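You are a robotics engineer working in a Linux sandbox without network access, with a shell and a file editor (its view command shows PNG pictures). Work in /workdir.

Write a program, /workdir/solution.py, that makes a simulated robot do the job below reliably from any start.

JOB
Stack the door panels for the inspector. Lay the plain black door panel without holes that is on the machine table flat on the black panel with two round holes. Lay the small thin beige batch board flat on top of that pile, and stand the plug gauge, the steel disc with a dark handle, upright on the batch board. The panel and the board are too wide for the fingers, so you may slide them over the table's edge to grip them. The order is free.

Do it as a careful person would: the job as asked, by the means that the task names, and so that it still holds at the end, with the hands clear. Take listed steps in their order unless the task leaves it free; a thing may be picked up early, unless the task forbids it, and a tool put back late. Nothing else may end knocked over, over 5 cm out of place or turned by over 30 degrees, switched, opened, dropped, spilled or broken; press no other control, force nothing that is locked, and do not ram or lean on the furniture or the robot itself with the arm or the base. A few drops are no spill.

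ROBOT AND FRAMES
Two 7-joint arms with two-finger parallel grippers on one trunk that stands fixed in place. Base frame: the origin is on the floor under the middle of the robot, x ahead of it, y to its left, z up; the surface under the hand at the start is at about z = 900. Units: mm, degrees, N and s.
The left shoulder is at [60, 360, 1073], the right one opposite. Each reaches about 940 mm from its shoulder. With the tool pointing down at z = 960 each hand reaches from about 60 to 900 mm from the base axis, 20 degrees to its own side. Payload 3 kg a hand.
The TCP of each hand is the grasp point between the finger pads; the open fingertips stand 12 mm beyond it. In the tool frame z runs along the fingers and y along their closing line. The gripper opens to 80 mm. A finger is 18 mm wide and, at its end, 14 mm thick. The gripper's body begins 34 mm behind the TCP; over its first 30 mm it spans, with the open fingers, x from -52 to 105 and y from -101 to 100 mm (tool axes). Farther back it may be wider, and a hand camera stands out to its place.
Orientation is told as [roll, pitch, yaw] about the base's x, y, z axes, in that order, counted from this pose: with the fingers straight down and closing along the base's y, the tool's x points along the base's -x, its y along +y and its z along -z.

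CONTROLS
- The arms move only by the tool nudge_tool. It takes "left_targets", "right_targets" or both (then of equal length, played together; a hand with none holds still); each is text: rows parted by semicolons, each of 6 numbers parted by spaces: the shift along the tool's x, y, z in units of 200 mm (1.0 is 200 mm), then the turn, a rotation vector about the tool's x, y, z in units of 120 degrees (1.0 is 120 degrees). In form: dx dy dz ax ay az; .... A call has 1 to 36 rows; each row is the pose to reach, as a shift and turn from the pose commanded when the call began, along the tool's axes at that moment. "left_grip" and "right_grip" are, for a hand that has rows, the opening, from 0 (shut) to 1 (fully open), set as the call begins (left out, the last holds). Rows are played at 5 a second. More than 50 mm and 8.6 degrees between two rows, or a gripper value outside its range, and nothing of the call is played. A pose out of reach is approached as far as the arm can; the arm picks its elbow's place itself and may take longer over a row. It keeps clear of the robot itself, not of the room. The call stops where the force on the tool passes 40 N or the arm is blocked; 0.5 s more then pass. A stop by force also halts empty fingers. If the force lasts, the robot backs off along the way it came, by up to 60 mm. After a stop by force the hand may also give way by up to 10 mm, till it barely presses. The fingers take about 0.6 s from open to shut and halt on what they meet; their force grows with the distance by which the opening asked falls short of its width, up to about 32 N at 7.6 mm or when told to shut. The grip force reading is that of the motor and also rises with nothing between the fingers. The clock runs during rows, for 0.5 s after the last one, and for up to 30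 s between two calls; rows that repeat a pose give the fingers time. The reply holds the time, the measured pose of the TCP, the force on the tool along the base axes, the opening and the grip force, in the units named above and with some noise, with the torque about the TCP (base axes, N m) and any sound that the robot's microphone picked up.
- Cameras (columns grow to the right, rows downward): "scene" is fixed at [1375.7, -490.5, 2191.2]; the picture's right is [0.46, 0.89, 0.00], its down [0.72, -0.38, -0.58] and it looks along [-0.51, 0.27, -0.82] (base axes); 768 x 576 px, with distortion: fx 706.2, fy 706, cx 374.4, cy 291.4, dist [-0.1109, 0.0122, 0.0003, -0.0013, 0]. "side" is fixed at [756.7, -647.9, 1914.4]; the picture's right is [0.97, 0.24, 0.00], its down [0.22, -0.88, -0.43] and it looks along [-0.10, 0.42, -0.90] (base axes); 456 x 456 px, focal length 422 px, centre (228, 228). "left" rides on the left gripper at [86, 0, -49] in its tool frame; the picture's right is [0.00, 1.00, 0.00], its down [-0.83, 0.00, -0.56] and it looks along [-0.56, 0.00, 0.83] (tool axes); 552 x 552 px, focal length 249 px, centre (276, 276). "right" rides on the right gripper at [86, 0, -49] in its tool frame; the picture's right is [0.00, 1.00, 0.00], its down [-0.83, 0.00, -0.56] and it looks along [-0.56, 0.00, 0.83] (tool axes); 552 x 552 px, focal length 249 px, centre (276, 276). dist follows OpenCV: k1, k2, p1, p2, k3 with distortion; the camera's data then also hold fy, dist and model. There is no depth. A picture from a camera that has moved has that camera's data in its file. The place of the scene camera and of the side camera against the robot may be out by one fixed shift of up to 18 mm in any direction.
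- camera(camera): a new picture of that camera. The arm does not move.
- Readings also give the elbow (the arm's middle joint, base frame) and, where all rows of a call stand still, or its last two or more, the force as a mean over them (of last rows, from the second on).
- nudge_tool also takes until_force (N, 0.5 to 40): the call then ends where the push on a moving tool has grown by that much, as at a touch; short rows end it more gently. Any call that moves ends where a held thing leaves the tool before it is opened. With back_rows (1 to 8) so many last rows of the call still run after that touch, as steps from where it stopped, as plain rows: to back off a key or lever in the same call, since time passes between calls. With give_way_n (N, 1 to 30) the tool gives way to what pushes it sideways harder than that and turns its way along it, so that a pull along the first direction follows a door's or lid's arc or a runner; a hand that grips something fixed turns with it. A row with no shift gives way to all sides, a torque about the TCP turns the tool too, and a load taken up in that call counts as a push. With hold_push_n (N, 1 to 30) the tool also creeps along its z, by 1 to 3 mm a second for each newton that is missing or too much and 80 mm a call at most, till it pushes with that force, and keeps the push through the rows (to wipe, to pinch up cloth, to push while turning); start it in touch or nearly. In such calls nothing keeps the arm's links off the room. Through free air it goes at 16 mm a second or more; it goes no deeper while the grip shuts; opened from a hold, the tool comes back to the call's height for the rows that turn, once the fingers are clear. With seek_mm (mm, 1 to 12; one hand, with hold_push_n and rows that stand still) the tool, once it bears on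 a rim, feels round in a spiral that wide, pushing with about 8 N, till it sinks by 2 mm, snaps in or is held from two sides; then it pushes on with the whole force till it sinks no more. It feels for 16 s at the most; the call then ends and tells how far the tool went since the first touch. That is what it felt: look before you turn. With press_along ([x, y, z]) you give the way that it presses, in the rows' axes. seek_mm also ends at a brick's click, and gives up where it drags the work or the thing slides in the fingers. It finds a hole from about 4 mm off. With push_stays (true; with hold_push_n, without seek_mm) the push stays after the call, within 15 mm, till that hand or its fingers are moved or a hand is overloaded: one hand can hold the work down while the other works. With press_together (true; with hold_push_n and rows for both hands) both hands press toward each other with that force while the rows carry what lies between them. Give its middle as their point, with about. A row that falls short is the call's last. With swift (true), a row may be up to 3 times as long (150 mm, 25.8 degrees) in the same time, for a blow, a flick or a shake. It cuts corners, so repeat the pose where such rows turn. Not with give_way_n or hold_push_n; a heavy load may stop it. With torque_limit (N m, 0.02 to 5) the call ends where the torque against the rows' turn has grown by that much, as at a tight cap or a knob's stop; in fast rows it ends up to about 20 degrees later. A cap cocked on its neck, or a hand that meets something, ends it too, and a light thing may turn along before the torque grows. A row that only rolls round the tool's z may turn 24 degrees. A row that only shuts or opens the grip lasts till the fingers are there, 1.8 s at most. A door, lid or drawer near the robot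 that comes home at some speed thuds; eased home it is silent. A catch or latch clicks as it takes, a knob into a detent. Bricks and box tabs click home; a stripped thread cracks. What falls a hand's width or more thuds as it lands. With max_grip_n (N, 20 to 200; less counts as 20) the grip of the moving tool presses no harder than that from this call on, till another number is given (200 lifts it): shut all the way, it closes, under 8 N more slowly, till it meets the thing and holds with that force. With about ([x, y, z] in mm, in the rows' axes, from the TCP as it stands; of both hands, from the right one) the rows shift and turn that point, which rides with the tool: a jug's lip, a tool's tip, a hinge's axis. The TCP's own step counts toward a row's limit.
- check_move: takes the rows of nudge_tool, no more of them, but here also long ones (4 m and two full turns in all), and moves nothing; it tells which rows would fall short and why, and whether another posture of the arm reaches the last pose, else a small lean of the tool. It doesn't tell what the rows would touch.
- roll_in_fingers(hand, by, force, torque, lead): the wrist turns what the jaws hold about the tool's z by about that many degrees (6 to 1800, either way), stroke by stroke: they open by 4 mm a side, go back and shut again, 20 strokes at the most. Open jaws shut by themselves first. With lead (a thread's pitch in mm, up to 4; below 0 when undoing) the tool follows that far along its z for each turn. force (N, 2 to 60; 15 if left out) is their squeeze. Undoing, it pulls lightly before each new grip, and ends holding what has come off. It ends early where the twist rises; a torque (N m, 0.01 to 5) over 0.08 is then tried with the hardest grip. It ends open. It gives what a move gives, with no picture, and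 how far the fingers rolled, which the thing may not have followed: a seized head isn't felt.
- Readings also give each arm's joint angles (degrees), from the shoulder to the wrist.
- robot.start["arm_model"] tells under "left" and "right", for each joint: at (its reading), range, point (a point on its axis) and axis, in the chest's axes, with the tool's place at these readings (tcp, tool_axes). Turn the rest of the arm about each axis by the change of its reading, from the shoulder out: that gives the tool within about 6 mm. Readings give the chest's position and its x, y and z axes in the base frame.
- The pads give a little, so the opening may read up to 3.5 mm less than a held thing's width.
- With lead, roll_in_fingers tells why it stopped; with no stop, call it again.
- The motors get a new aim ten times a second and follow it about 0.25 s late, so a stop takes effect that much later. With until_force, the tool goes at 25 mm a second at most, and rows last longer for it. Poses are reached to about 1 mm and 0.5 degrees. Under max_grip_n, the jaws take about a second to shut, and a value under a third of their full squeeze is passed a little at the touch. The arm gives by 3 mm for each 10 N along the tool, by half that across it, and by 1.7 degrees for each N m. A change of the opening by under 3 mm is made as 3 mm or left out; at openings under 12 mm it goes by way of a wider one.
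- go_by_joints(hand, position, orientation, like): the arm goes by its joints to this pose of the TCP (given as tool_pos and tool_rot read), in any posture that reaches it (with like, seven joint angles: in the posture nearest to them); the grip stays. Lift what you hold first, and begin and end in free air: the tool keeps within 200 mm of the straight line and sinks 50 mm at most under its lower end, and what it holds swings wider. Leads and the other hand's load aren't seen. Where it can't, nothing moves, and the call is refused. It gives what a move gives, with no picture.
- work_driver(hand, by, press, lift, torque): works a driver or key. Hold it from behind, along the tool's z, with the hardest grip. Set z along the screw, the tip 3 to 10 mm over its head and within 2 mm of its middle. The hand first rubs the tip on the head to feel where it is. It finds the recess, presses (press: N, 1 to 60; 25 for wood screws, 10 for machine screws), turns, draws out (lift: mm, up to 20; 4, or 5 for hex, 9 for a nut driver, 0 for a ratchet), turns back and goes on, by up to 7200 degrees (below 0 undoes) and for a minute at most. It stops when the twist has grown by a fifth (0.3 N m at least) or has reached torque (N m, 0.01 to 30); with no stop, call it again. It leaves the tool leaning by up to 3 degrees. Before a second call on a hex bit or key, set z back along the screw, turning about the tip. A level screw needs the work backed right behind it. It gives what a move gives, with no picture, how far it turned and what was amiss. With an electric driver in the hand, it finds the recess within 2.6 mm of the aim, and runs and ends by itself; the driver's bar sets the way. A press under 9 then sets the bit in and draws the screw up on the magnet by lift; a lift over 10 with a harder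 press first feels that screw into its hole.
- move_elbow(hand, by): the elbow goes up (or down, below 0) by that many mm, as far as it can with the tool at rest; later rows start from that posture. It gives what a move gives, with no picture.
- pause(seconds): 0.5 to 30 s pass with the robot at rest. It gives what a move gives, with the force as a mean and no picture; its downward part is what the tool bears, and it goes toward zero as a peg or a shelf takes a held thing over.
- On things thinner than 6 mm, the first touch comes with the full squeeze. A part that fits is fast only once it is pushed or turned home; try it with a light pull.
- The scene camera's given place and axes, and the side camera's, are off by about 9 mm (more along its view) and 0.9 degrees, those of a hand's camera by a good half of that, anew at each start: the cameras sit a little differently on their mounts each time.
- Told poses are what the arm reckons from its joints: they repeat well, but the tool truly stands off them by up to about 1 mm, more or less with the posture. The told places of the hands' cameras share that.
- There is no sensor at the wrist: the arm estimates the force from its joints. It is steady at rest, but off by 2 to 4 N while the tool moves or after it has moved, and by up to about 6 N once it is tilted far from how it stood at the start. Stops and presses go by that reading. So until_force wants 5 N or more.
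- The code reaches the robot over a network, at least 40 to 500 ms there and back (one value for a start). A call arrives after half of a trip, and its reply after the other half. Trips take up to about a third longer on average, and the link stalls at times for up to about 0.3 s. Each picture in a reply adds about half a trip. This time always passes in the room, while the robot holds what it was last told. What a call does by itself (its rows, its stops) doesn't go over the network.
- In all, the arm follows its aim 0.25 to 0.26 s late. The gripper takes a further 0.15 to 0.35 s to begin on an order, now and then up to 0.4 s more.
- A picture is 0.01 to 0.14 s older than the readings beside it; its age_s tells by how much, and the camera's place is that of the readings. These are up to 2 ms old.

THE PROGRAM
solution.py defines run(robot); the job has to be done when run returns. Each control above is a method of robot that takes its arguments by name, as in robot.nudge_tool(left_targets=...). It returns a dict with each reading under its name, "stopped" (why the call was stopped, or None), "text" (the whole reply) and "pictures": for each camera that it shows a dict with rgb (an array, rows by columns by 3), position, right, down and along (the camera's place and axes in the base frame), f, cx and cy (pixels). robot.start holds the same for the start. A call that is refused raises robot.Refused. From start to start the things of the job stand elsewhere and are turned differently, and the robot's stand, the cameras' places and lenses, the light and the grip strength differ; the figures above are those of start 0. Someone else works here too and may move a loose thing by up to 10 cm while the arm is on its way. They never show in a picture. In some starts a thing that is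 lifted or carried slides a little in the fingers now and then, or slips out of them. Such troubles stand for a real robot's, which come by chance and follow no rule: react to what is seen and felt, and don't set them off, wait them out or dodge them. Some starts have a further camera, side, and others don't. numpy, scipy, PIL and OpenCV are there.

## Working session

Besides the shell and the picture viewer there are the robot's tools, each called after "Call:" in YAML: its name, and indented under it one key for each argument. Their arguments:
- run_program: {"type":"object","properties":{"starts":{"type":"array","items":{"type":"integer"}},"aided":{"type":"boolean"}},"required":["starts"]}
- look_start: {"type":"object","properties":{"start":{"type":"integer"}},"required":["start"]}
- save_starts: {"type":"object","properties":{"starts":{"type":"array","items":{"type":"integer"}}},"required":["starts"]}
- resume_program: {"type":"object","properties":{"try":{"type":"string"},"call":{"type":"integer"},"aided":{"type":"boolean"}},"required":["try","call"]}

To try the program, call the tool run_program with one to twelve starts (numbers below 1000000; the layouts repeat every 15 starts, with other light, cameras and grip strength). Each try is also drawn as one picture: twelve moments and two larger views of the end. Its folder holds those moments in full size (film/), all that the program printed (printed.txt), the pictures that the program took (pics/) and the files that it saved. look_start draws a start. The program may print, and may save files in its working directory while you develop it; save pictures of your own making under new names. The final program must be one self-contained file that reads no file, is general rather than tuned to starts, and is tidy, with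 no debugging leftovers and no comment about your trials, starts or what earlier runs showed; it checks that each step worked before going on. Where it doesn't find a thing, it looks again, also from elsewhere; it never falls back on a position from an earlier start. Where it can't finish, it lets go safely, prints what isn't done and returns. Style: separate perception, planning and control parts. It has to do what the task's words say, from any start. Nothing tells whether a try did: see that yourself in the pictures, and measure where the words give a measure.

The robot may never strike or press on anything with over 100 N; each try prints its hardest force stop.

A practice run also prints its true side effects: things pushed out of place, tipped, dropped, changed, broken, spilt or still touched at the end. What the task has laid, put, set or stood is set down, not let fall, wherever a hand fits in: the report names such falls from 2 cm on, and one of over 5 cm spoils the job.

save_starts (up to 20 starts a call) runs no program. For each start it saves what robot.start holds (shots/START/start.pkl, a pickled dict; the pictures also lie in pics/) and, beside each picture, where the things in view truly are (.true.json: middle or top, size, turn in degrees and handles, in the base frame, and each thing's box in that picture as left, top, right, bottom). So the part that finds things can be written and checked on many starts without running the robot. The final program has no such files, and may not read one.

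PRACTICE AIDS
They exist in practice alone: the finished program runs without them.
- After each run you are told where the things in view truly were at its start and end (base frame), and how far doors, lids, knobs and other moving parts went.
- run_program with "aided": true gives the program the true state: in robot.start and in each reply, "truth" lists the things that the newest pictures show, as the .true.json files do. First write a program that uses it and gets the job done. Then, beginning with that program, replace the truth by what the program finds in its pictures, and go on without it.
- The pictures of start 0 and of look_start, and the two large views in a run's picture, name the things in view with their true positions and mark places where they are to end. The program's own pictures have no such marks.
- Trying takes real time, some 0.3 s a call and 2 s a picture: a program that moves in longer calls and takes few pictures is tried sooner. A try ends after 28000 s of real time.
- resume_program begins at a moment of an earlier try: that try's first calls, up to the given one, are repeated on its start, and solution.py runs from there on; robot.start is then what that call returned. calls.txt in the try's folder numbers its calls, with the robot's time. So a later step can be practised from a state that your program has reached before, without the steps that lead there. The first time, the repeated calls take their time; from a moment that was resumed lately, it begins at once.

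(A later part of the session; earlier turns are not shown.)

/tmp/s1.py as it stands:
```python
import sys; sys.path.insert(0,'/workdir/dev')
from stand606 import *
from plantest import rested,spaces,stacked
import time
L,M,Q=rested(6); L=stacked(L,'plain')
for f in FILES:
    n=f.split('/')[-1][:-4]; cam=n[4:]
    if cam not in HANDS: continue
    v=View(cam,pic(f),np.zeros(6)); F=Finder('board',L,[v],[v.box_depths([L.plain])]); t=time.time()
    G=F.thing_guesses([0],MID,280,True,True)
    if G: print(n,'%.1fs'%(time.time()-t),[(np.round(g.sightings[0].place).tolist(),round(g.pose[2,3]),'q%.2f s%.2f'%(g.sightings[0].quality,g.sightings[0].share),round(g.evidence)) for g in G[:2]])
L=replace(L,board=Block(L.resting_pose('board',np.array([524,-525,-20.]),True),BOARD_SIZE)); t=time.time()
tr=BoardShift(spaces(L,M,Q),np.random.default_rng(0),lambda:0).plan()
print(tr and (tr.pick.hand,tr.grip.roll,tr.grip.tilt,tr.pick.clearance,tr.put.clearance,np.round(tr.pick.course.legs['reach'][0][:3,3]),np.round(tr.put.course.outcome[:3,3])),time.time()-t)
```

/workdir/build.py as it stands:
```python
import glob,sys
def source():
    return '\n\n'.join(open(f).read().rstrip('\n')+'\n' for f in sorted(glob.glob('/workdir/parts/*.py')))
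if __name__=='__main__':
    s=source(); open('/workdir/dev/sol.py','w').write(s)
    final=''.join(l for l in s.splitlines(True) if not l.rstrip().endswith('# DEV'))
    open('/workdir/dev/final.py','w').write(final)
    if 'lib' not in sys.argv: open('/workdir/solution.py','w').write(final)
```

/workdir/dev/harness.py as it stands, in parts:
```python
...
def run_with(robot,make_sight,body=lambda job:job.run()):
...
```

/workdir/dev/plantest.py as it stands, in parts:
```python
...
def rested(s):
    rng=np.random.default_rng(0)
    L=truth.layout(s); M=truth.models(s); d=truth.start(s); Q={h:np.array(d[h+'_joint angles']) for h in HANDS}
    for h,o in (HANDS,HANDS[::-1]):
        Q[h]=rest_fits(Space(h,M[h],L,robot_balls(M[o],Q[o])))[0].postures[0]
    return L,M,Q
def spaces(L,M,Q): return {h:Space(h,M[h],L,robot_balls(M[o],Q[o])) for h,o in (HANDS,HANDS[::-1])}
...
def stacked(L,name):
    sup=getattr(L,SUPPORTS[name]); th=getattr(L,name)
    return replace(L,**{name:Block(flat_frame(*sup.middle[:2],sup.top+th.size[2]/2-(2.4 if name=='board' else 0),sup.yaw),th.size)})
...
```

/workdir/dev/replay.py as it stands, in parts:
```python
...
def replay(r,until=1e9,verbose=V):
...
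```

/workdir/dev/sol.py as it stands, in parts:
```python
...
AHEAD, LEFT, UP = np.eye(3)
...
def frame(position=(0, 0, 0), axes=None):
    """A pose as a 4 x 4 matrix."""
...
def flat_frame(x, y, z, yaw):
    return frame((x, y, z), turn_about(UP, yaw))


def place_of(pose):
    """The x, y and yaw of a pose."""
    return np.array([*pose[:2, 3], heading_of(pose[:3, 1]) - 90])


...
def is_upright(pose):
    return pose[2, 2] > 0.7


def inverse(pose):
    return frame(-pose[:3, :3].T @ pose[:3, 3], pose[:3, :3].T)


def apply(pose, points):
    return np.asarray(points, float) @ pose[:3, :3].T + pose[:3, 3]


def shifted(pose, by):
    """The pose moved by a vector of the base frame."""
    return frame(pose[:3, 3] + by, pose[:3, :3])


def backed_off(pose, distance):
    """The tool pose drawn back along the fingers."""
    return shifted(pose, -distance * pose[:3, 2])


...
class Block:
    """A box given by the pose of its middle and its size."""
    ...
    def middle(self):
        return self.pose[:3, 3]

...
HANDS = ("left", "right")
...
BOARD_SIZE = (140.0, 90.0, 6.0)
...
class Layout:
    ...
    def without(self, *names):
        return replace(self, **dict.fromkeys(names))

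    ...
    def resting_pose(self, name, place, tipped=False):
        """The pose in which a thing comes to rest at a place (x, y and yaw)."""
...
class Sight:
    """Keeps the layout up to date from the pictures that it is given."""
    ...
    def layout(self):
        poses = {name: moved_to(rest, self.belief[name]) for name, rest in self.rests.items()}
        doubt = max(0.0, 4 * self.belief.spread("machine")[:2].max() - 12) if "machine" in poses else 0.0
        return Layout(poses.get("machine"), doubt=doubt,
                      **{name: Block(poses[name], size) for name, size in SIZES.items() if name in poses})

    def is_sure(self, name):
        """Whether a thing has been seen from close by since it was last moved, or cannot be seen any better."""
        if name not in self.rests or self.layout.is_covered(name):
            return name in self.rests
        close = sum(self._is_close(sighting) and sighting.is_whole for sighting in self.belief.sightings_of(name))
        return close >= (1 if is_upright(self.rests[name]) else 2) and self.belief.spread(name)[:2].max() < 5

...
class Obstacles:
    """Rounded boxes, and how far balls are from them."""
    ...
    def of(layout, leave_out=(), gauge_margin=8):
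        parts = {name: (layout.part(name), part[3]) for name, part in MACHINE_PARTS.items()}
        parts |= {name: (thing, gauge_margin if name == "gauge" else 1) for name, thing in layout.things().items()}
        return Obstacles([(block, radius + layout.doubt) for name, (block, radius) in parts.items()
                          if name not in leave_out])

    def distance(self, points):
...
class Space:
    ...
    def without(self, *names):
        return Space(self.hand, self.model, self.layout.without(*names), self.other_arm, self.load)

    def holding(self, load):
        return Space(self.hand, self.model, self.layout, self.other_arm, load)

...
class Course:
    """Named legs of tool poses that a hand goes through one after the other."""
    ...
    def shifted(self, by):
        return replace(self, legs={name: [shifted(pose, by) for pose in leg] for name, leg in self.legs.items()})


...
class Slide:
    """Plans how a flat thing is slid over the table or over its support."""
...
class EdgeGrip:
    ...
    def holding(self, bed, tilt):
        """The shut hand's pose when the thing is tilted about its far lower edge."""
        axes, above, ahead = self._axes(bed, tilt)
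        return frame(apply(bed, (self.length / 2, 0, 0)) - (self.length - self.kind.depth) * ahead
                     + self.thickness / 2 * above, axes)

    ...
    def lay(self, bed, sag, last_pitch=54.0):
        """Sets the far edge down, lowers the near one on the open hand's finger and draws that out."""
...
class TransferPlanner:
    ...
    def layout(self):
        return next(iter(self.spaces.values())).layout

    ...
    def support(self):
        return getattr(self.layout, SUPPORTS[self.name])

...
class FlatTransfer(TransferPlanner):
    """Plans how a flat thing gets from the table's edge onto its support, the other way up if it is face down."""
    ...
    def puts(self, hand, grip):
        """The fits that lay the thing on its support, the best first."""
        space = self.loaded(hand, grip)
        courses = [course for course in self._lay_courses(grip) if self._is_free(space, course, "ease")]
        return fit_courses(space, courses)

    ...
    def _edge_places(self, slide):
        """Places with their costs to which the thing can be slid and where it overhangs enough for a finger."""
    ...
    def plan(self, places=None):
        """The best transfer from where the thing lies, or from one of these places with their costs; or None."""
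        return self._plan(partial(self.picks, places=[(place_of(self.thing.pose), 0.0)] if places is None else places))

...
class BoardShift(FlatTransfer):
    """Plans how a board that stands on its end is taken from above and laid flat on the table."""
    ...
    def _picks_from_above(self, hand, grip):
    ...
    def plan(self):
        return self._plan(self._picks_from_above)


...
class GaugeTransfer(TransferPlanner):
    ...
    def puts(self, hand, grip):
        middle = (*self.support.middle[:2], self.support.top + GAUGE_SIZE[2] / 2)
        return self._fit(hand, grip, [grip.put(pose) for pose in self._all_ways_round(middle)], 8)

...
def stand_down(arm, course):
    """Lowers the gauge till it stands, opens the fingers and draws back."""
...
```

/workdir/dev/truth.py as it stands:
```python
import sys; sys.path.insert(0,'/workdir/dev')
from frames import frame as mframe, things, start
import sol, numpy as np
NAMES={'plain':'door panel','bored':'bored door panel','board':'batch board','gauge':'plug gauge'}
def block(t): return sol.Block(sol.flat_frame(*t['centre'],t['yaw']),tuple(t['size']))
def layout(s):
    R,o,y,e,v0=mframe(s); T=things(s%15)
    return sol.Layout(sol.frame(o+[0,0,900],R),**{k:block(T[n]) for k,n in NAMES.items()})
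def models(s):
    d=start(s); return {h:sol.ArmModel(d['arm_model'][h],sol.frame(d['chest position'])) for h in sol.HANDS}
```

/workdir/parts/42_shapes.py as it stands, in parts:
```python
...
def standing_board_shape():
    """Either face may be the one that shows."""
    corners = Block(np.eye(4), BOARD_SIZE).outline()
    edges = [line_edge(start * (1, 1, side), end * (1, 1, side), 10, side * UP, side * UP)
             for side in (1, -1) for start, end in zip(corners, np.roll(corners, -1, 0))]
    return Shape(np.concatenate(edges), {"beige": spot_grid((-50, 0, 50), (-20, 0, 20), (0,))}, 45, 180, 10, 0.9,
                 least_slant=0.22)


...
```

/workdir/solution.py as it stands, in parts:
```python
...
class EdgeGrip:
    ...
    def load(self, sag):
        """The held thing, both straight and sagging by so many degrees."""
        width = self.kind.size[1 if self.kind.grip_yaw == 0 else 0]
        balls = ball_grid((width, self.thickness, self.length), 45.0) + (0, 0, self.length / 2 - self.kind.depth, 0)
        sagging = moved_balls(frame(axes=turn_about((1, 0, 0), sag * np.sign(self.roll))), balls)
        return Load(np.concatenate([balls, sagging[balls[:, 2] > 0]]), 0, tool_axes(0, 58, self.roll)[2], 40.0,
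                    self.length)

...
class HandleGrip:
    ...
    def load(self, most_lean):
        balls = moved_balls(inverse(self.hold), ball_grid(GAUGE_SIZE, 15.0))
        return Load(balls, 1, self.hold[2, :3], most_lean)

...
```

```bash
cd /workdir && export OMP_NUM_THREADS=1 OPENBLAS_NUM_THREADS=1; sed -i 's/{"beige": spot_grid((-50, 0, 50), (-20, 0, 20), (0,))}/{"warm": spot_grid((-50, 0, 50), (-20, 0, 20), (0,))}/' parts/42_shapes.py; python3 build.py lib; python3 /tmp/s1.py | cut -c1-130; cat > dev/stander.py <<'EOF'
"""Stands the board on its end on the table first and expects it flat, as after a slip; the ordinary program goes on."""
import sys; sys.path.insert(0,'/workdir/dev')
from harness import *
def standing_courses(s,grip):
    rng=np.random.default_rng(int(abs(s.support.middle[0])/10)); L=s.layout; along=apply(inverse(L.machine),s.thing.middle)[1]
    for d,a,h in itertools.product((70,130,200),range(-150,151,75),range(0,360,50)):
        m=apply(L.machine,(d,along+a,20))
        if Obstacles.of(L.without('board'),('table',)).distance(m[None])[0]<90: continue
        g=grip.holding(flat_frame(m[0],m[1],L.table_height,h)@frame(-73*AHEAD),90)
        yield Course({'above':[shifted(g,35*UP)],'land':[g],'leave':[backed_off(g,50)]},rng.uniform(0,40),outcome=L.resting_pose('board',m*(1,1,0)))
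def body(job):
    state={'stood':False}; courses=FlatTransfer._lay_courses; lay=sol.lay_down
    FlatTransfer._lay_courses=lambda s,grip: courses(s,grip) if s.name!='board' or state['stood'] else standing_courses(s,grip)
    def put(arm,course):
        if 'ease' in course.legs: return lay(arm,course)
        stand_down(arm,course); state['stood']=True; print('STOOD')
    sol.lay_down=put; job.run()
def run(robot): run_with(robot,LoggedSight,body)
EOF
cat > /tmp/s2.py <<'EOF'
import sys; sys.path.insert(0,'/workdir/dev')
from plantest import *
import stander
for s in map(int,sys.argv[1:]):
    L,M,Q=rested(s); L=stacked(L,'plain'); rng=np.random.default_rng(0); S=spaces(L,M,Q)
    p=FlatTransfer(S,'board',4,False,rng,lambda:0); p._lay_courses=lambda g: stander.standing_courses(p,g)
    tr=p.plan(p._edge_places(Slide(L,'board'))); out=[]
    for c in list(stander.standing_courses(p,p.grips[0]))[::9]:
        L2=replace(L,board=Block(L.resting_pose('board',place_of(c.outcome)+rng.uniform(0,180)*UP,True),BOARD_SIZE))
        out.append(int(bool(BoardShift(spaces(L2,M,Q),rng,lambda:0).plan())))
    print(s,bool(tr),''.join(map(str,out)),end=' | ',flush=True)
EOF
(timeout 550 python3 /tmp/s2.py 0 2 4 6 8 10 12 14 > /tmp/p1.txt 2>&1 & timeout 550 python3 /tmp/s2.py 1 3 5 7 9 11 13 > /tmp/p2.txt 2>&1; wait); cat /tmp/p1.txt /tmp/p2.txt
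```

```text
248_right 0.1s [([516.0, -518.0, -200.0], 970, 'q0.88 s1.00', 168), ([516.0, -518.0, -200.0], 970, 'q0.88 s1.00', 168)]
255_right 0.1s [([529.0, -517.0, -198.0], 970, 'q1.03 s0.77', 181), ([529.0, -517.0, -198.0], 970, 'q1.03 s0.77', 181)]
('right', 90, 50, np.float64(43.63829519635314), np.float64(36.53502648559845), array([ 524., -525., 1028.]), array([ 550., -411.,
0 True 1111111111111 | 2 True 0001000100 | 4 True 11111111 | 6 True 111111111 | 8 True 1111111111 | 10 True 11111111 | 12 True 11111111 | 14 True 11111111 | 1 True 111111111 | 3 True 11111111 | 5 True 111111111 | 7 True 11111111 | 9 True 1111111111 | 11 True 1111111111 | 13 True 11111111 | 
```

```bash
cd /workdir; cp dev/stander.py solution.py
```

```text
(no output)
```

Call:
run_program:
  starts: [696,699,703,710]
  aided: true

```text
start 696: the program ran to its end; ended at 627 s after 348 calls; force stops 2, the hardest at 40 N; side effects: none; picture: runs/043_start696/film.png
truly, at the start (base frame, mm): door panel middle [536.0, 515.0, 909.0], turned -154.0 degrees; bored door panel middle [601.0, -175.0, 909.0], turned 0.0 degrees; batch board middle [471.0, -496.0, 903.0], turned 25.0 degrees; plug gauge middle [771.0, 6.0, 938.0], turned 70.0 degrees; second cup bit middle [546.0, 459.0, 1102.0], turned to 0.0 degrees (shut 0.0, open 360.0); second boring head middle [544.0, 459.0, 1290.0], slid to -0.0 (shut 0.0, open 192.0)
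truly, at the end (base frame, mm): door panel middle [601.0, -172.0, 927.0], turned 180.0 degrees; bored door panel middle [601.0, -176.0, 909.0], turned 0.0 degrees; batch board middle [600.0, -172.0, 936.0], turned -10.0 degrees; plug gauge middle [601.0, -173.0, 977.0], turned 50.0 degrees
truly, parts that move: second cup bit turns from 0 (shut) to 360 (open) degrees: 0 at the start, 0 to 0 on the way, 0 at the end; second boring head slides from 0 (shut) to 192 (open) mm: -0 at the start, -0 to -0 on the way, -0 at the end; second depth wheel turns from 0 (shut) to 180 (open) degrees: 180 at the start, 180 to 180 on the way, 180 at the end; first boring head slides from 0 (shut) to 192 (open) mm: -0 at the start, -0 to -0 on the way, -0 at the end; first cup bit turns from 0 (shut) to 360 (open) degrees: 0 at the start, 0 to 0 on the way, 0 at the end; hinge arm turns from 0 (shut) to 100 (open) degrees: -0 at the start, -0 to -0 on the way, -0 at the end; hinge arm turns from 0 (shut) to 100 (open) degrees: -0 at the start, -0 to -0 on the way, -0 at the end; hinge arm turns from 0 (shut) to 100 (open) degrees: -0 at the start, -0 to -0 on the way, -0 at the end
END calls 374 real 785 steps 21 setbacks 1 Done: the pile is stacked and the hands are clear.

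start 699: the program ran to its end; ended at 656 s after 367 calls; force stops 4, the hardest at 40 N; side effects: none; picture: runs/043_start699/film.png
truly, at the start (base frame, mm): door panel middle [569.0, 236.0, 909.0], turned -115.0 degrees; bored door panel middle [579.0, -190.0, 909.0], turned -96.0 degrees; batch board middle [522.0, -554.0, 903.0], turned 40.0 degrees; plug gauge middle [820.0, -275.0, 938.0], turned -150.0 degrees; second cup bit middle [596.0, 309.0, 1102.0], turned to 0.0 degrees (shut 0.0, open 360.0); second boring head middle [594.0, 309.0, 1290.0], slid to -0.0 (shut 0.0, open 192.0); bore button middle [1004.0, -105.0, 1085.0], slid to -0.0 (shut 0.0, open 5.0); motor start button middle [1004.0, -180.0, 1085.0], slid to -0.0 (shut 0.0, open 5.0); motor stop button middle [1004.0, -250.0, 1085.0], slid to -0.0 (shut 0.0, open 5.0); second depth wheel middle [550.0, 309.0, 1398.0], turned to 180.0 degrees (shut 0.0, open 180.0); counter reset button middle [1004.0, -250.0, 1175.0], slid to -0.0 (shut 0.0, open 5.0)
truly, at the end (base frame, mm): door panel middle [582.0, -191.0, 927.0], turned -96.0 degrees; bored door panel middle [579.0, -190.0, 909.0], turned -96.0 degrees; batch board middle [584.0, -188.0, 936.0], turned 84.0 degrees; plug gauge middle [585.0, -189.0, 977.0], turned -74.0 degrees
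truly, parts that move: second cup bit turns from 0 (shut) to 360 (open) degrees: 0 at the start, 0 to 0 on the way, 0 at the end; second boring head slides from 0 (shut) to 192 (open) mm: -0 at the start, -0 to -0 on the way, -0 at the end; bore button slides from 0 (shut) to 5 (open) mm: -0 at the start, -0 to -0 on the way, -0 at the end; motor start button slides from 0 (shut) to 5 (open) mm: -0 at the start, -0 to -0 on the way, -0 at the end; motor stop button slides from 0 (shut) to 5 (open) mm: -0 at the start, -0 to -0 on the way, -0 at the end; second depth wheel turns from 0 (shut) to 180 (open) degrees: 180 at the start, 180 to 180 on the way, 180 at the end; counter reset button slides from 0 (shut) to 5 (open) mm: -0 at the start, -0 to -0 on the way, -0 at the end; first boring head slides from 0 (shut) to 192 (open) mm: -0 at the start, -0 to -0 on the way, -0 at the end
END calls 394 real 823 steps 23 setbacks 1 Done: the pile is stacked and the hands are clear.

start 703: the program ran to its end; ended at 610 s after 340 calls; force stops 0; side effects: none; picture: runs/043_start703/film.png
truly, at the start (base frame, mm): door panel middle [623.0, 341.0, 909.0], turned 129.0 degrees; bored door panel middle [647.0, -95.0, 909.0], turned 83.0 degrees; batch board middle [610.0, -415.0, 903.0], turned -125.0 degrees; plug gauge middle [905.0, -206.0, 938.0], turned 82.0 degrees; second cup bit middle [646.0, 359.0, 1102.0], turned to 0.0 degrees (shut 0.0, open 360.0); second boring head middle [644.0, 359.0, 1290.0], slid to -0.0 (shut 0.0, open 192.0); second depth wheel middle [600.0, 359.0, 1398.0], turned to 180.0 degrees (shut 0.0, open 180.0)
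truly, at the end (base frame, mm): door panel middle [642.0, -95.0, 927.0], turned 83.0 degrees; bored door panel middle [647.0, -95.0, 909.0], turned 83.0 degrees; batch board middle [642.0, -98.0, 936.0], turned -97.0 degrees; plug gauge middle [642.0, -99.0, 977.0], turned 122.0 degrees
truly, parts that move: second cup bit turns from 0 (shut) to 360 (open) degrees: 0 at the start, 0 to 0 on the way, 0 at the end; second boring head slides from 0 (shut) to 192 (open) mm: -0 at the start, -0 to -0 on the way, -0 at the end; second depth wheel turns from 0 (shut) to 180 (open) degrees: 180 at the start, 180 to 180 on the way, 180 at the end; first boring head slides from 0 (shut) to 192 (open) mm: -0 at the start, -0 to -0 on the way, -0 at the end; first cup bit turns from 0 (shut) to 360 (open) degrees: 0 at the start, 0 to 0 on the way, 0 at the end; first head switch turns from 0 (shut) to 90 (open) degrees: 90 at the start, 90 to 90 on the way, 90 at the end; counter reset button slides from 0 (shut) to 5 (open) mm: -0 at the start, -0 to -0 on the way, -0 at the end; second head switch turns from 0 (shut) to 90 (open) degrees: 90 at the start, 90 to 90 on the way, 90 at the end
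END calls 364 real 751 steps 30 setbacks 10 Done: the pile is stacked and the hands are clear.

start 710: the program ran to its end; ended at 571 s after 321 calls; force stops 0; side effects: none; picture: runs/043_start710/film.png
truly, at the start (base frame, mm): door panel middle [597.0, 369.0, 909.0], turned -101.0 degrees; bored door panel middle [666.0, -156.0, 909.0], turned 108.0 degrees; batch board middle [611.0, -535.0, 903.0], turned -173.0 degrees; plug gauge middle [904.0, 195.0, 938.0], turned 90.0 degrees; second cup bit middle [646.0, 409.0, 1102.0], turned to 0.0 degrees (shut 0.0, open 360.0); second boring head middle [644.0, 409.0, 1290.0], slid to -0.0 (shut 0.0, open 192.0); second depth wheel middle [600.0, 409.0, 1398.0], turned to 180.0 degrees (shut 0.0, open 180.0)
truly, at the end (base frame, mm): door panel middle [666.0, -155.0, 927.0], turned -71.0 degrees; bored door panel middle [668.0, -155.0, 909.0], turned 108.0 degrees; batch board middle [667.0, -156.0, 936.0], turned -61.0 degrees; plug gauge middle [667.0, -156.0, 977.0], turned 50.0 degrees
truly, parts that move: second cup bit turns from 0 (shut) to 360 (open) degrees: 0 at the start, 0 to 0 on the way, 0 at the end; second boring head slides from 0 (shut) to 192 (open) mm: -0 at the start, -0 to -0 on the way, -0 at the end; second depth wheel turns from 0 (shut) to 180 (open) degrees: 180 at the start, 180 to 180 on the way, 180 at the end; first boring head slides from 0 (shut) to 192 (open) mm: -0 at the start, -0 to -0 on the way, -0 at the end; first cup bit turns from 0 (shut) to 360 (open) degrees: 0 at the start, 0 to 0 on the way, 0 at the end; hinge arm turns from 0 (shut) to 100 (open) degrees: -0 at the start, -0 to -0 on the way, -0 at the end; motor start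 button slides from 0 (shut) to 5 (open) mm: -0 at the start, -0 to -0 on the way, -0 at the end; bore button slides from 0 (shut) to 5 (open) mm: -0 at the start, -0 to -0 on the way, -0 at the end
END calls 345 real 713 steps 18 setbacks 0 Done: the pile is stacked and the hands are clear.
```

```bash
cd /workdir && cp out/final_v2.py solution.py && echo restored; for s in 696 699 703 710; do echo "== $s"; sed -n '/^STOOD/,/fetch_gauge/p' runs/043_start$s/notes.txt | grep -E "STEP|board|Setback|transfer|Error|stopped|force" | sed -E 's/\| (bored|plain|gauge)[^|]*//g' | cut -c1-110 | head -24; done
```

```text
restored
== 696
STEP look_for ('board',) 389.4
   [207] see R: board- [531, -676, 903, 0] err -0,0,-67 0.0
STEP look_for ('board',) 391.5
   [212] see R: board+ [533, -674, 970, 180] tilt 90 err 2,2,0 -0.2
STEP look_for ('board',) 396.2
   [219] see R: board* [530, -676, 970, -180] tilt 90 err -1,-0,0 0.1
STEP lay_board_flat  404.6
  transfer right {'roll': -90, 'tilt': 50, 'overturn': 0} 46 47 25.050886426128507
   [241] see R: held board [550.0, -449.0, 1001.0] tilt 50
STEP look_for ('board',) 456.4
   [255] see R: board* [551, -465, 903, 90] err 1,1,0 0.2
STEP fetch_flat ('board',) 459.2
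   [272] see R: board* [428, -643, 903, 16] err 0,1,0 -0.4
STEP fetch_flat ('board',) 492.3
  transfer right {'roll': 90, 'tilt': 50, 'overturn': 0} 34 24 4.4
   [293] see R: held board [616.0, -175.0, 1035.0] tilt 50
STEP look_for ('board',) 547.4
   [309] see R: board* [601, -171, 937, -11] err 1,1,1 -0.6
STEP fetch_gauge  552.8
== 699
STEP look_for ('board',) 343.1
   [192] see R: board- [521, -703, 903, 0] err -2,1,-67 -70.0
STEP look_for ('board',) 349.7
   [196] see R: board+ [524, -705, 970, 71] tilt 90 err 1,-1,0 0.7
STEP look_for ('board',) 353.3
   [203] see R: board* [524, -705, 970, 71] tilt 90 err 1,-1,0 0.9
STEP lay_board_flat  362.1
  transfer right {'roll': 90, 'tilt': 50, 'overturn': 0} 47 38 21.313976144713003
   [226] see R: held board [600.0, -577.0, 1001.0] tilt 130
STEP look_for ('board',) 414.1
   [244] see R: board* [600, -587, 903, 90] err 1,5,-22 0.4 !
STEP fetch_flat ('board',) 421.5
   [249] see R: board* [600, -587, 903, 90] err 1,5,-22 0.3 !
   [261] see R: board* [484, -613, 903, 42] err 1,-0,-0 0.4
STEP fetch_flat ('board',) 464.1
   [280] see R: board* [480, -653, 903, 19] err 0,0,-0 0.4
STEP fetch_flat ('board',) 506.9
  transfer right {'roll': -90, 'tilt': 50, 'overturn': -180} 33 41 0.0
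   [303] see R: held board [586.0, -176.0, 1034.0] tilt 50
STEP look_for ('board',) 577.3
   [318] see R: board* [586, -189, 937, 84] err 2,-1,1 -0.2
STEP fetch_gauge  581.3
== 703
STEP look_for ('board',) 382.7
   [217] see R: board- [572, -533, 903, 0] err -0,0,-67 10.0
STEP look_for ('board',) 385.6
   [221] see R: board+ [572, -533, 970, -10] tilt 90 err 0,0,0 0.2
STEP look_for ('board',) 390.7
   [225] see R: board* [572, -533, 970, -10] tilt 90 err 0,-0,0 -0.0
STEP lay_board_flat  396.1
  transfer right {'roll': 90, 'tilt': 40, 'overturn': 0} 49 36 18.952237315473827
   [247] see R: held board [670.0, -532.0, 994.0] tilt 40
STEP look_for ('board',) 454.6
   [263] see R: board* [663, -533, 903, 0] err 0,-0,0 -0.2
STEP fetch_flat ('board',) 464.7
   [278] see R: board* [532, -668, 903, 0] err 0,-0,0 0.1
STEP fetch_flat ('board',) 495.1
  transfer right {'roll': 90, 'tilt': 50, 'overturn': 0} 37 45 0.0
   [292] see R: held board [644.0, -81.0, 1035.0] tilt 50
STEP look_for ('board',) 546.4
   [305] see R: board* [642, -99, 937, 83] err 0,-1,1 0.1
STEP fetch_gauge  550.8
== 710
STEP look_for ('board',) 290.8
   [161] see R: board- [632, -656, 903, 0] err -0,0,-67 -50.0
STEP look_for ('board',) 296.2
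   [167] see R: board+ [632, -659, 970, 50] tilt 90 err 0,-3,0 -0.3
STEP look_for ('board',) 305.6
   [175] see R: board* [632, -657, 970, 49] tilt 90 err -0,-1,0 -1.2
STEP lay_board_flat  316.3
  transfer right {'roll': 90, 'tilt': 50, 'overturn': 0} 46 38 20.09764538883529
   [190] see R: held board [632.0, -576.0, 1001.0] tilt 130
STEP look_for ('board',) 354.0
   [207] see R: board* [644, -565, 903, -136] err 1,-0,0 -0.5
STEP fetch_flat ('board',) 363.0
   [226] see R: board* [528, -610, 903, -165] err 0,-1,0 0.1
STEP fetch_flat ('board',) 406.0
  transfer right {'roll': -90, 'tilt': 50, 'overturn': -180} 36 36 4.4
   [249] see R: held board [674.0, -170.0, 1034.0] tilt 50
STEP look_for ('board',) 476.1
   [268] see R: board* [668, -156, 937, -61] err 1,-0,1 -0.2
STEP fetch_gauge  485.7
```

```bash
cd /workdir && export OMP_NUM_THREADS=1; cmp solution.py out/final_v2.py && echo "solution == v2"; grep -E "Setback" runs/043_start{696,699}/notes.txt | cut -c1-120; sed -n '1,/^STOOD/p' runs/043_start703/notes.txt | grep -E "STEP|Setback|refused|stroke|strayed" | cut -c1-110 | uniq -c | head -44; python3 - <<'EOF'
import pickle
log=[e for e in pickle.load(open('runs/043_start699/log.pkl','rb')) if e[0]!='expect']
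for i in range(232,254):
    n,a,r=log[i]
    if r: print(i,n[:3],[(t['centre'],t['tilt']) for t in r.get('truth',[]) if t['name']=='batch board'] or '',end='; ')
EOF
```

```text
solution == v2
runs/043_start696/notes.txt:Setback: the right arm has not come into the planned posture.
runs/043_start699/notes.txt:Setback: the held thing has slipped out of the fingers.
      1 STEP prepare  0.0
      1 STEP look_for ('gauge',) 48.8
      1 STEP fetch_flat ('plain',) 63.0
      1   stroke left pinches 6 steps; cost 26 cl 33 from thing [-100.   88.   19.]
      1 STEP fetch_flat ('plain',) 118.9
      1 STEP look_for ('plain',) 195.1
      1 STEP fetch_flat ('board',) 198.3
      1 Setback: the batch board is not where it was taken to be.
      1 STEP look_for ('board',) 214.8
      1 STEP fetch_flat ('board',) 221.8
      1   stroke right presses 5 steps; cost 30 cl 40 from thing [-0.  0. 15.]
      1 STEP fetch_flat ('board',) 254.9
      1    refused go_by_joints it found no way there; nothing moved
      1 Setback: the right hand was held up on its way.
      1 STEP fetch_flat ('board',) 271.1
      1    refused go_by_joints it found no way there; nothing moved
      1 Setback: the right hand was held up on its way.
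      1 STEP fetch_flat ('board',) 274.2
      1    refused go_by_joints it found no way there; nothing moved
      1 Setback: the right hand was held up on its way.
      1 STEP fetch_flat ('board',) 277.4
      1    refused go_by_joints it found no way there; nothing moved
      1 Setback: the right hand was held up on its way.
      1 STEP fetch_flat ('board',) 280.5
      1    refused go_by_joints it found no way there; nothing moved
      1 Setback: the right hand was held up on its way.
      1 STEP fetch_flat ('board',) 283.5
      1    refused go_by_joints it found no way there; nothing moved
      1 Setback: the right hand was held up on its way.
      1 STEP fetch_flat ('board',) 286.7
      1    refused go_by_joints it found no way there; nothing moved
      1 Setback: the right hand was held up on its way.
      1 STEP fetch_flat ('board',) 289.7
      1    refused go_by_joints it found no way there; nothing moved
      1 Setback: the right hand was held up on its way.
      1 STEP fetch_flat ('board',) 292.9
      1    refused go_by_joints it found no way there; nothing moved
      1 Setback: the right hand was held up on its way.
      1 STEP fetch_flat ('board',) 296.1
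      1   stroke right leans 5 steps; cost 264 cl 43 from thing [-15. -44.  33.]
      1 STEP fetch_flat ('board',) 333.0
232 nud [([599.0, -592.0, 925.0], 161)]; 233 nud ; 234 nud ; 235 nud ; 236 nud ; 237 go_ ; 238 go_ ; 239 go_ ; 240 go_ ; 241 nud ; 242 cam ; 243 cam ; 244 cam ; 245 nud ; 246 nud ; 247 cam ; 248 cam ; 249 cam ; 250 nud ; 251 nud [([599.0, -587.0, 903.0], 180)]; 252 nud [([610.0, -590.0, 903.0], 180)]; 253 nud [([621.0, -594.0, 903.0], 180)]; 
```

```bash
cd /workdir && export OMP_NUM_THREADS=1; sed -n 72,197p parts/70_control.py; python3 - <<'EOF'
import pickle,numpy as np
log=[e for e in pickle.load(open('runs/043_start703/log.pkl','rb')) if e[0]!='expect']
k=0
for i,(n,a,r) in enumerate(log):
    if r is None and k<3:
        k+=1; p=[e[2] for e in log[:i] if e[2] and 'right_joint angles' in e[2]][-1]
        print(i,n,{x:np.round(y).tolist() if x!='hand' else y for x,y in a.items()},'from',np.round(p['right_joint angles']).tolist(),np.round(p['right_tool_pos']).tolist(),'prev',[e[0][:3] for e in log[i-4:i]])
p=log[0][2]['arm_model']['right']; print([j['range'] for j in (p['joints'] if 'joints' in p else p.values()) if isinstance(j,dict) and 'range' in j])
EOF
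grep -c refused runs/0[2-4]*/notes.txt | grep -v ":0" | tr '\n' ' '
```

```text
    def play(self, poses, **options):
        """Plays poses as rows; tells whether all of them were reached."""
        while len(poses):
            relative = inverse(self.aim) @ poses[:self.ROWS_PER_CALL]
            turns = Rotation.from_matrix(relative[:, :3, :3]).as_rotvec(degrees=True)
            count = max(1, leading(np.linalg.norm(turns, axis=1) < 100))
            rows = np.column_stack([relative[:count, :3, 3] / 200, turns[:count] / 120])
            reply = self.body.call("nudge_tool", **options, **{
                f"{self.hand}_targets": "; ".join(" ".join(f"{number:.5f}" for number in row) for row in rows),
                f"{self.hand}_grip": min(1.0, self.opening / FULL_OPENING)})
            cut_short = bool(reply["stopped"]) or any("out of reach" in key for key in reply)
            self.aim = self.pose if cut_short else poses[count - 1]
            self._check_hold()
            if cut_short:
                return False
            poses = poses[count:]
        return True

    def try_move(self, poses, step=25.0, turn=5.0, **options):
        return self.play(interpolate(self.aim, poses, step, turn), **options)

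    def move(self, poses, step=25.0, turn=5.0, **options):
        if not self.try_move(poses, step, turn, **options):
            raise Setback(f"the {self.hand} hand was held up on its way")

    def persist(self, poses, step, turn, unless=lambda: False):
        """Goes through the poses; where a jolt stops the hand, it goes on gently from there."""
        steps = interpolate(self.aim, poses, step, turn)
        for _ in range(4):
            if self.play(steps) or unless():
                return
            nearest = nearest_pose(steps, self.aim)
            steps = np.concatenate([interpolate(self.aim, steps[nearest:nearest + 1], 1.0, turn), steps[nearest + 1:]])
        raise Setback(f"the {self.hand} hand is held up again and again")

    def set_opening(self, opening, rows=4):
        """Opens or shuts the fingers and gives them time for it."""
        self.opening = opening
        self.play(np.array([self.aim] * rows))

    def try_grip(self):
        self.set_opening(0.0, rows=6)
        self.strength = max(self.grip_force, 5.0)
        self.set_opening(FULL_OPENING)

    def take_hold(self, thickness):
        """Shuts the fingers; tells whether they hold something of about that thickness."""
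        self.set_opening(0.0, rows=7)
        if thickness - 4.5 <= self.width <= thickness + 6:
            self.least_width = self.width / 2
        return self.is_holding

    def let_go(self, *openings):
        self.least_width = None
        for opening in openings:
            self.set_opening(opening, rows=3)

    def travel(self, space, way):
        """Follows a planned way; tells whether it has come to the end without straying from the way's postures."""
        pace = 1.0 if space.load is None else 0.6
        reached, way = way[0], self._paced(space, way, pace)
        while self.model.bulge(self.posture, reached) < self.MOST_BULGE:
            if not len(way):
                return True
            count = self._advance(space, way, pace)
            if not count:
                break
            reached, way = way[count - 1], way[count:]
        return False

    def _paced(self, space, way, pace):
        """The way cut into the steps of one row each; they are shorter where it is narrow."""
        way = np.concatenate([way[:1], way])
        tools = self.model.tools(way)
        gaps = np.array([pose_gap(a, b) for a, b in itertools.pairwise(tools)]) / (38, 6)
        rows = np.maximum(gaps.max(1), np.abs(np.diff(way, axis=0)).max(1) / 6)
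        rows /= np.minimum(pace, np.clip(space.clearance(way[1:]) / AMPLE, 0.4, 1))
        marks = np.concatenate([[0], np.cumsum(rows + 1e-6)])
        wanted = np.linspace(0, marks[-1], math.ceil(marks[-1]) + 1)[1:]
        return np.column_stack([np.interp(wanted, marks, joint) for joint in way.T])

    def _advance(self, space, way, pace):
        """Goes some steps of a way, by rows where the arm keeps to it by itself, else by its joints; gives how many."""
        way = way[:self.ROWS_PER_CALL]
        tools = self.model.tools(way)
        present = space.clearance(self.posture[None])[0]
        needed = np.minimum(np.minimum.accumulate(space.clearance(way)), min(15, present)) - 6
        (path,), (clearance,) = space.follow(self.posture[None], tools[None])
        free = clearance >= needed
        count = leading(free & (np.abs(path - way).max(1) < self.STRAY))
        if count < min(4, len(way)):
            if hopped := self._hop_along(space, way, needed, 25 * pace):
                return hopped
            count = leading(free[:4])
        if count:
            self.move(tools[:count], 45, 7.5)
        return count

    def _hop_along(self, space, way, needed, longest):
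        """Goes by the joints as far along the way as a free straight line leads; gives how far."""
        for count in range(max(1, leading(np.abs(way - self.posture).max(1) <= longest)), 0, -1):
            line = np.linspace(self.posture, way[count - 1], 8)
            spare = space.clearance(line).min() - needed[count - 1]
            if spare >= 3 and np.abs(space.levelled(line) - line).max() < 4 or count == 1 and spare >= -3:
                return count if self.hop(way[count - 1]) else 0
        return 0

    def settle(self, posture):
        """Takes up a nearby posture closely: where the elbow falls short of it, the arm is sent as far beyond."""
        if self.hop(posture) and 1.5 < np.abs(posture - self.posture).max() < 10:
            self.hop(posture, beyond=posture - self.posture)

    def hop(self, posture, beyond=0.0):
        """Goes to a nearby posture by the joints; tells whether the robot agreed to that."""
        tool = self.model.tool(posture)
        turn = Rotation.from_matrix(tool[:3, :3] @ TOOL_DOWN).as_euler("xyz", degrees=True)
        try:
            reply = self.body.call("go_by_joints", hand=self.hand, position=tool[:3, 3].tolist(),
                                   orientation=turn.tolist(), like=(posture + beyond).tolist())
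        except Setback:
            return False
        self.aim = self.pose if reply["stopped"] else tool
        self._check_hold()
        if reply["stopped"]:
            raise Setback(f"the {self.hand} arm was held up on its way")
        return True
133 go_by_joints {'hand': 'right', 'position': [232.0, -308.0, 859.0], 'orientation': [121.0, 5.0, 16.0], 'like': [-49.0, 49.0, 10.0, 146.0, 34.0, 105.0, -86.0]} from [-72.0, 51.0, 29.0, 145.0, 16.0, 96.0, -86.0] [224.0, -325.0, 854.0] prev ['nud', 'go_', 'nud', 'go_']
137 go_by_joints {'hand': 'right', 'position': [241.0, -327.0, 848.0], 'orientation': [118.0, 16.0, 13.0], 'like': [-49.0, 48.0, 5.0, 146.0, 38.0, 104.0, -78.0]} from [-72.0, 52.0, 28.0, 145.0, 18.0, 96.0, -84.0] [223.0, -320.0, 856.0] prev ['go_', 'nud', 'cam', 'cam']
141 go_by_joints {'hand': 'right', 'position': [234.0, -321.0, 840.0], 'orientation': [116.0, 11.0, 12.0], 'like': [-50.0, 48.0, 7.0, 146.0, 36.0, 101.0, -83.0]} from [-71.0, 52.0, 28.0, 145.0, 18.0, 96.0, -84.0] [223.0, -320.0, 856.0] prev ['go_', 'nud', 'cam', 'cam']
[]
runs/033_start211/notes.txt:12 runs/043_start703/notes.txt:9 
```

```bash
cd /workdir && export OMP_NUM_THREADS=1 OPENBLAS_NUM_THREADS=1; cat > dev/falsestand.py <<'EOF'
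"""Replays runs; reports glances after which the board is taken to stand although it does not."""
from replay import *
import contextlib,io
for r in sys.argv[1:]:
    bad=[]; n=[0]; real=Sight.study
    def study(s,*a):
        real(s,*a); n[0]+=1; b=s.layout.board
        if b is not None and not is_upright(b.pose): bad.append((n[0],s.is_sure('board')))
    Sight.study=study
    with contextlib.redirect_stdout(io.StringIO()): replay(r)
    Sight.study=real; print(r.split('/')[-1][4:],n[0],bad or 'ok',end=' | ',flush=True)
EOF
cd dev; A=$(ls -d /workdir/runs/033_* /workdir/runs/040_* /workdir/runs/038_start520); B=$(ls -d /workdir/runs/036_* /workdir/runs/032_start20[2468] /workdir/runs/032_start212 /workdir/runs/038_start512)
(timeout 570 python3 falsestand.py $A > /tmp/p1.txt 2>&1 & timeout 570 python3 falsestand.py $B > /tmp/p2.txt 2>&1; wait); cat /tmp/p1.txt /tmp/p2.txt | cut -c1-900
```

```text
start211 27 ok | start300 20 ok | start302 32 ok | start303 23 ok | start304 23 ok | start305 19 ok | start307 23 ok | start308 19 ok | start310 20 ok | start312 18 ok | start313 17 ok | start314 21 ok | start520 23 ok | start606 25 ok | start612 20 ok | start202 25 ok | start204 22 ok | start206 23 ok | start208 20 ok | start212 34 ok | start510 23 ok | start511 21 ok | start512 40 ok | start513 24 ok | start514 20 ok | start515 19 ok | start516 19 ok | start517 29 ok | start512 50 ok | 
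```

```bash
cd /workdir/dev && export OMP_NUM_THREADS=1 OPENBLAS_NUM_THREADS=1; cat > /tmp/s3.py <<'EOF'
import sys; sys.path.insert(0,'/workdir/dev')
from plantest import *
import stander
L,M,Q=rested(2); L=stacked(L,'plain'); rng=np.random.default_rng(0); p=FlatTransfer(spaces(L,M,Q),'board',4,False,rng,lambda:0)
for c in list(stander.standing_courses(p,p.grips[0]))[::9]:
    L2=replace(L,board=Block(L.resting_pose('board',place_of(c.outcome)+rng.uniform(0,180)*UP,True),BOARD_SIZE)); b=BoardShift(spaces(L2,M,Q),rng,lambda:0)
    print(np.round(L2.board.middle[:2]),'picks',sum(len(b._picks_from_above(h,g)) for h in HANDS for g in b.grips),'puts',sum(len(b.puts(h,g)) for h in HANDS for g in b.grips),end=' | ')
EOF
timeout 500 python3 /tmp/s3.py
```

```text
[894. -88.] picks 0 puts 321 | [841. -34.] picks 0 puts 408 | [788.  19.] picks 0 puts 392 | [735.  72.] picks 64 puts 407 | [936. -45.] picks 0 puts 321 | [883.   8.] picks 0 puts 408 | [830.  61.] picks 0 puts 392 | [777. 114.] picks 48 puts 407 | [879. 110.] picks 0 puts 392 | [826. 164.] picks 0 puts 407 | 
```

```bash
cd /workdir && export OMP_NUM_THREADS=1; python3 build.py && python3 dev/lint.py | cut -c1-200; awk 'length>120{print FILENAME": "FNR}' solution.py; grep -nE "DEV|DEBUG|open\(|pickle|truth" solution.py; python3 -c "import solution;print('imports ok')"; cp solution.py out/final_v3.py; diff out/final_v2.py out/final_v3.py | grep -c '^[<>]'
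```

```text
unused ['plain']
long []
3088 lines
['print(f"Setback: {setback}.")', 'print(f"Not done: {\'; \'.join(undone)}." if undone else "Done: the pile is stacked and the hands are clear.")']
imports ok
100
```

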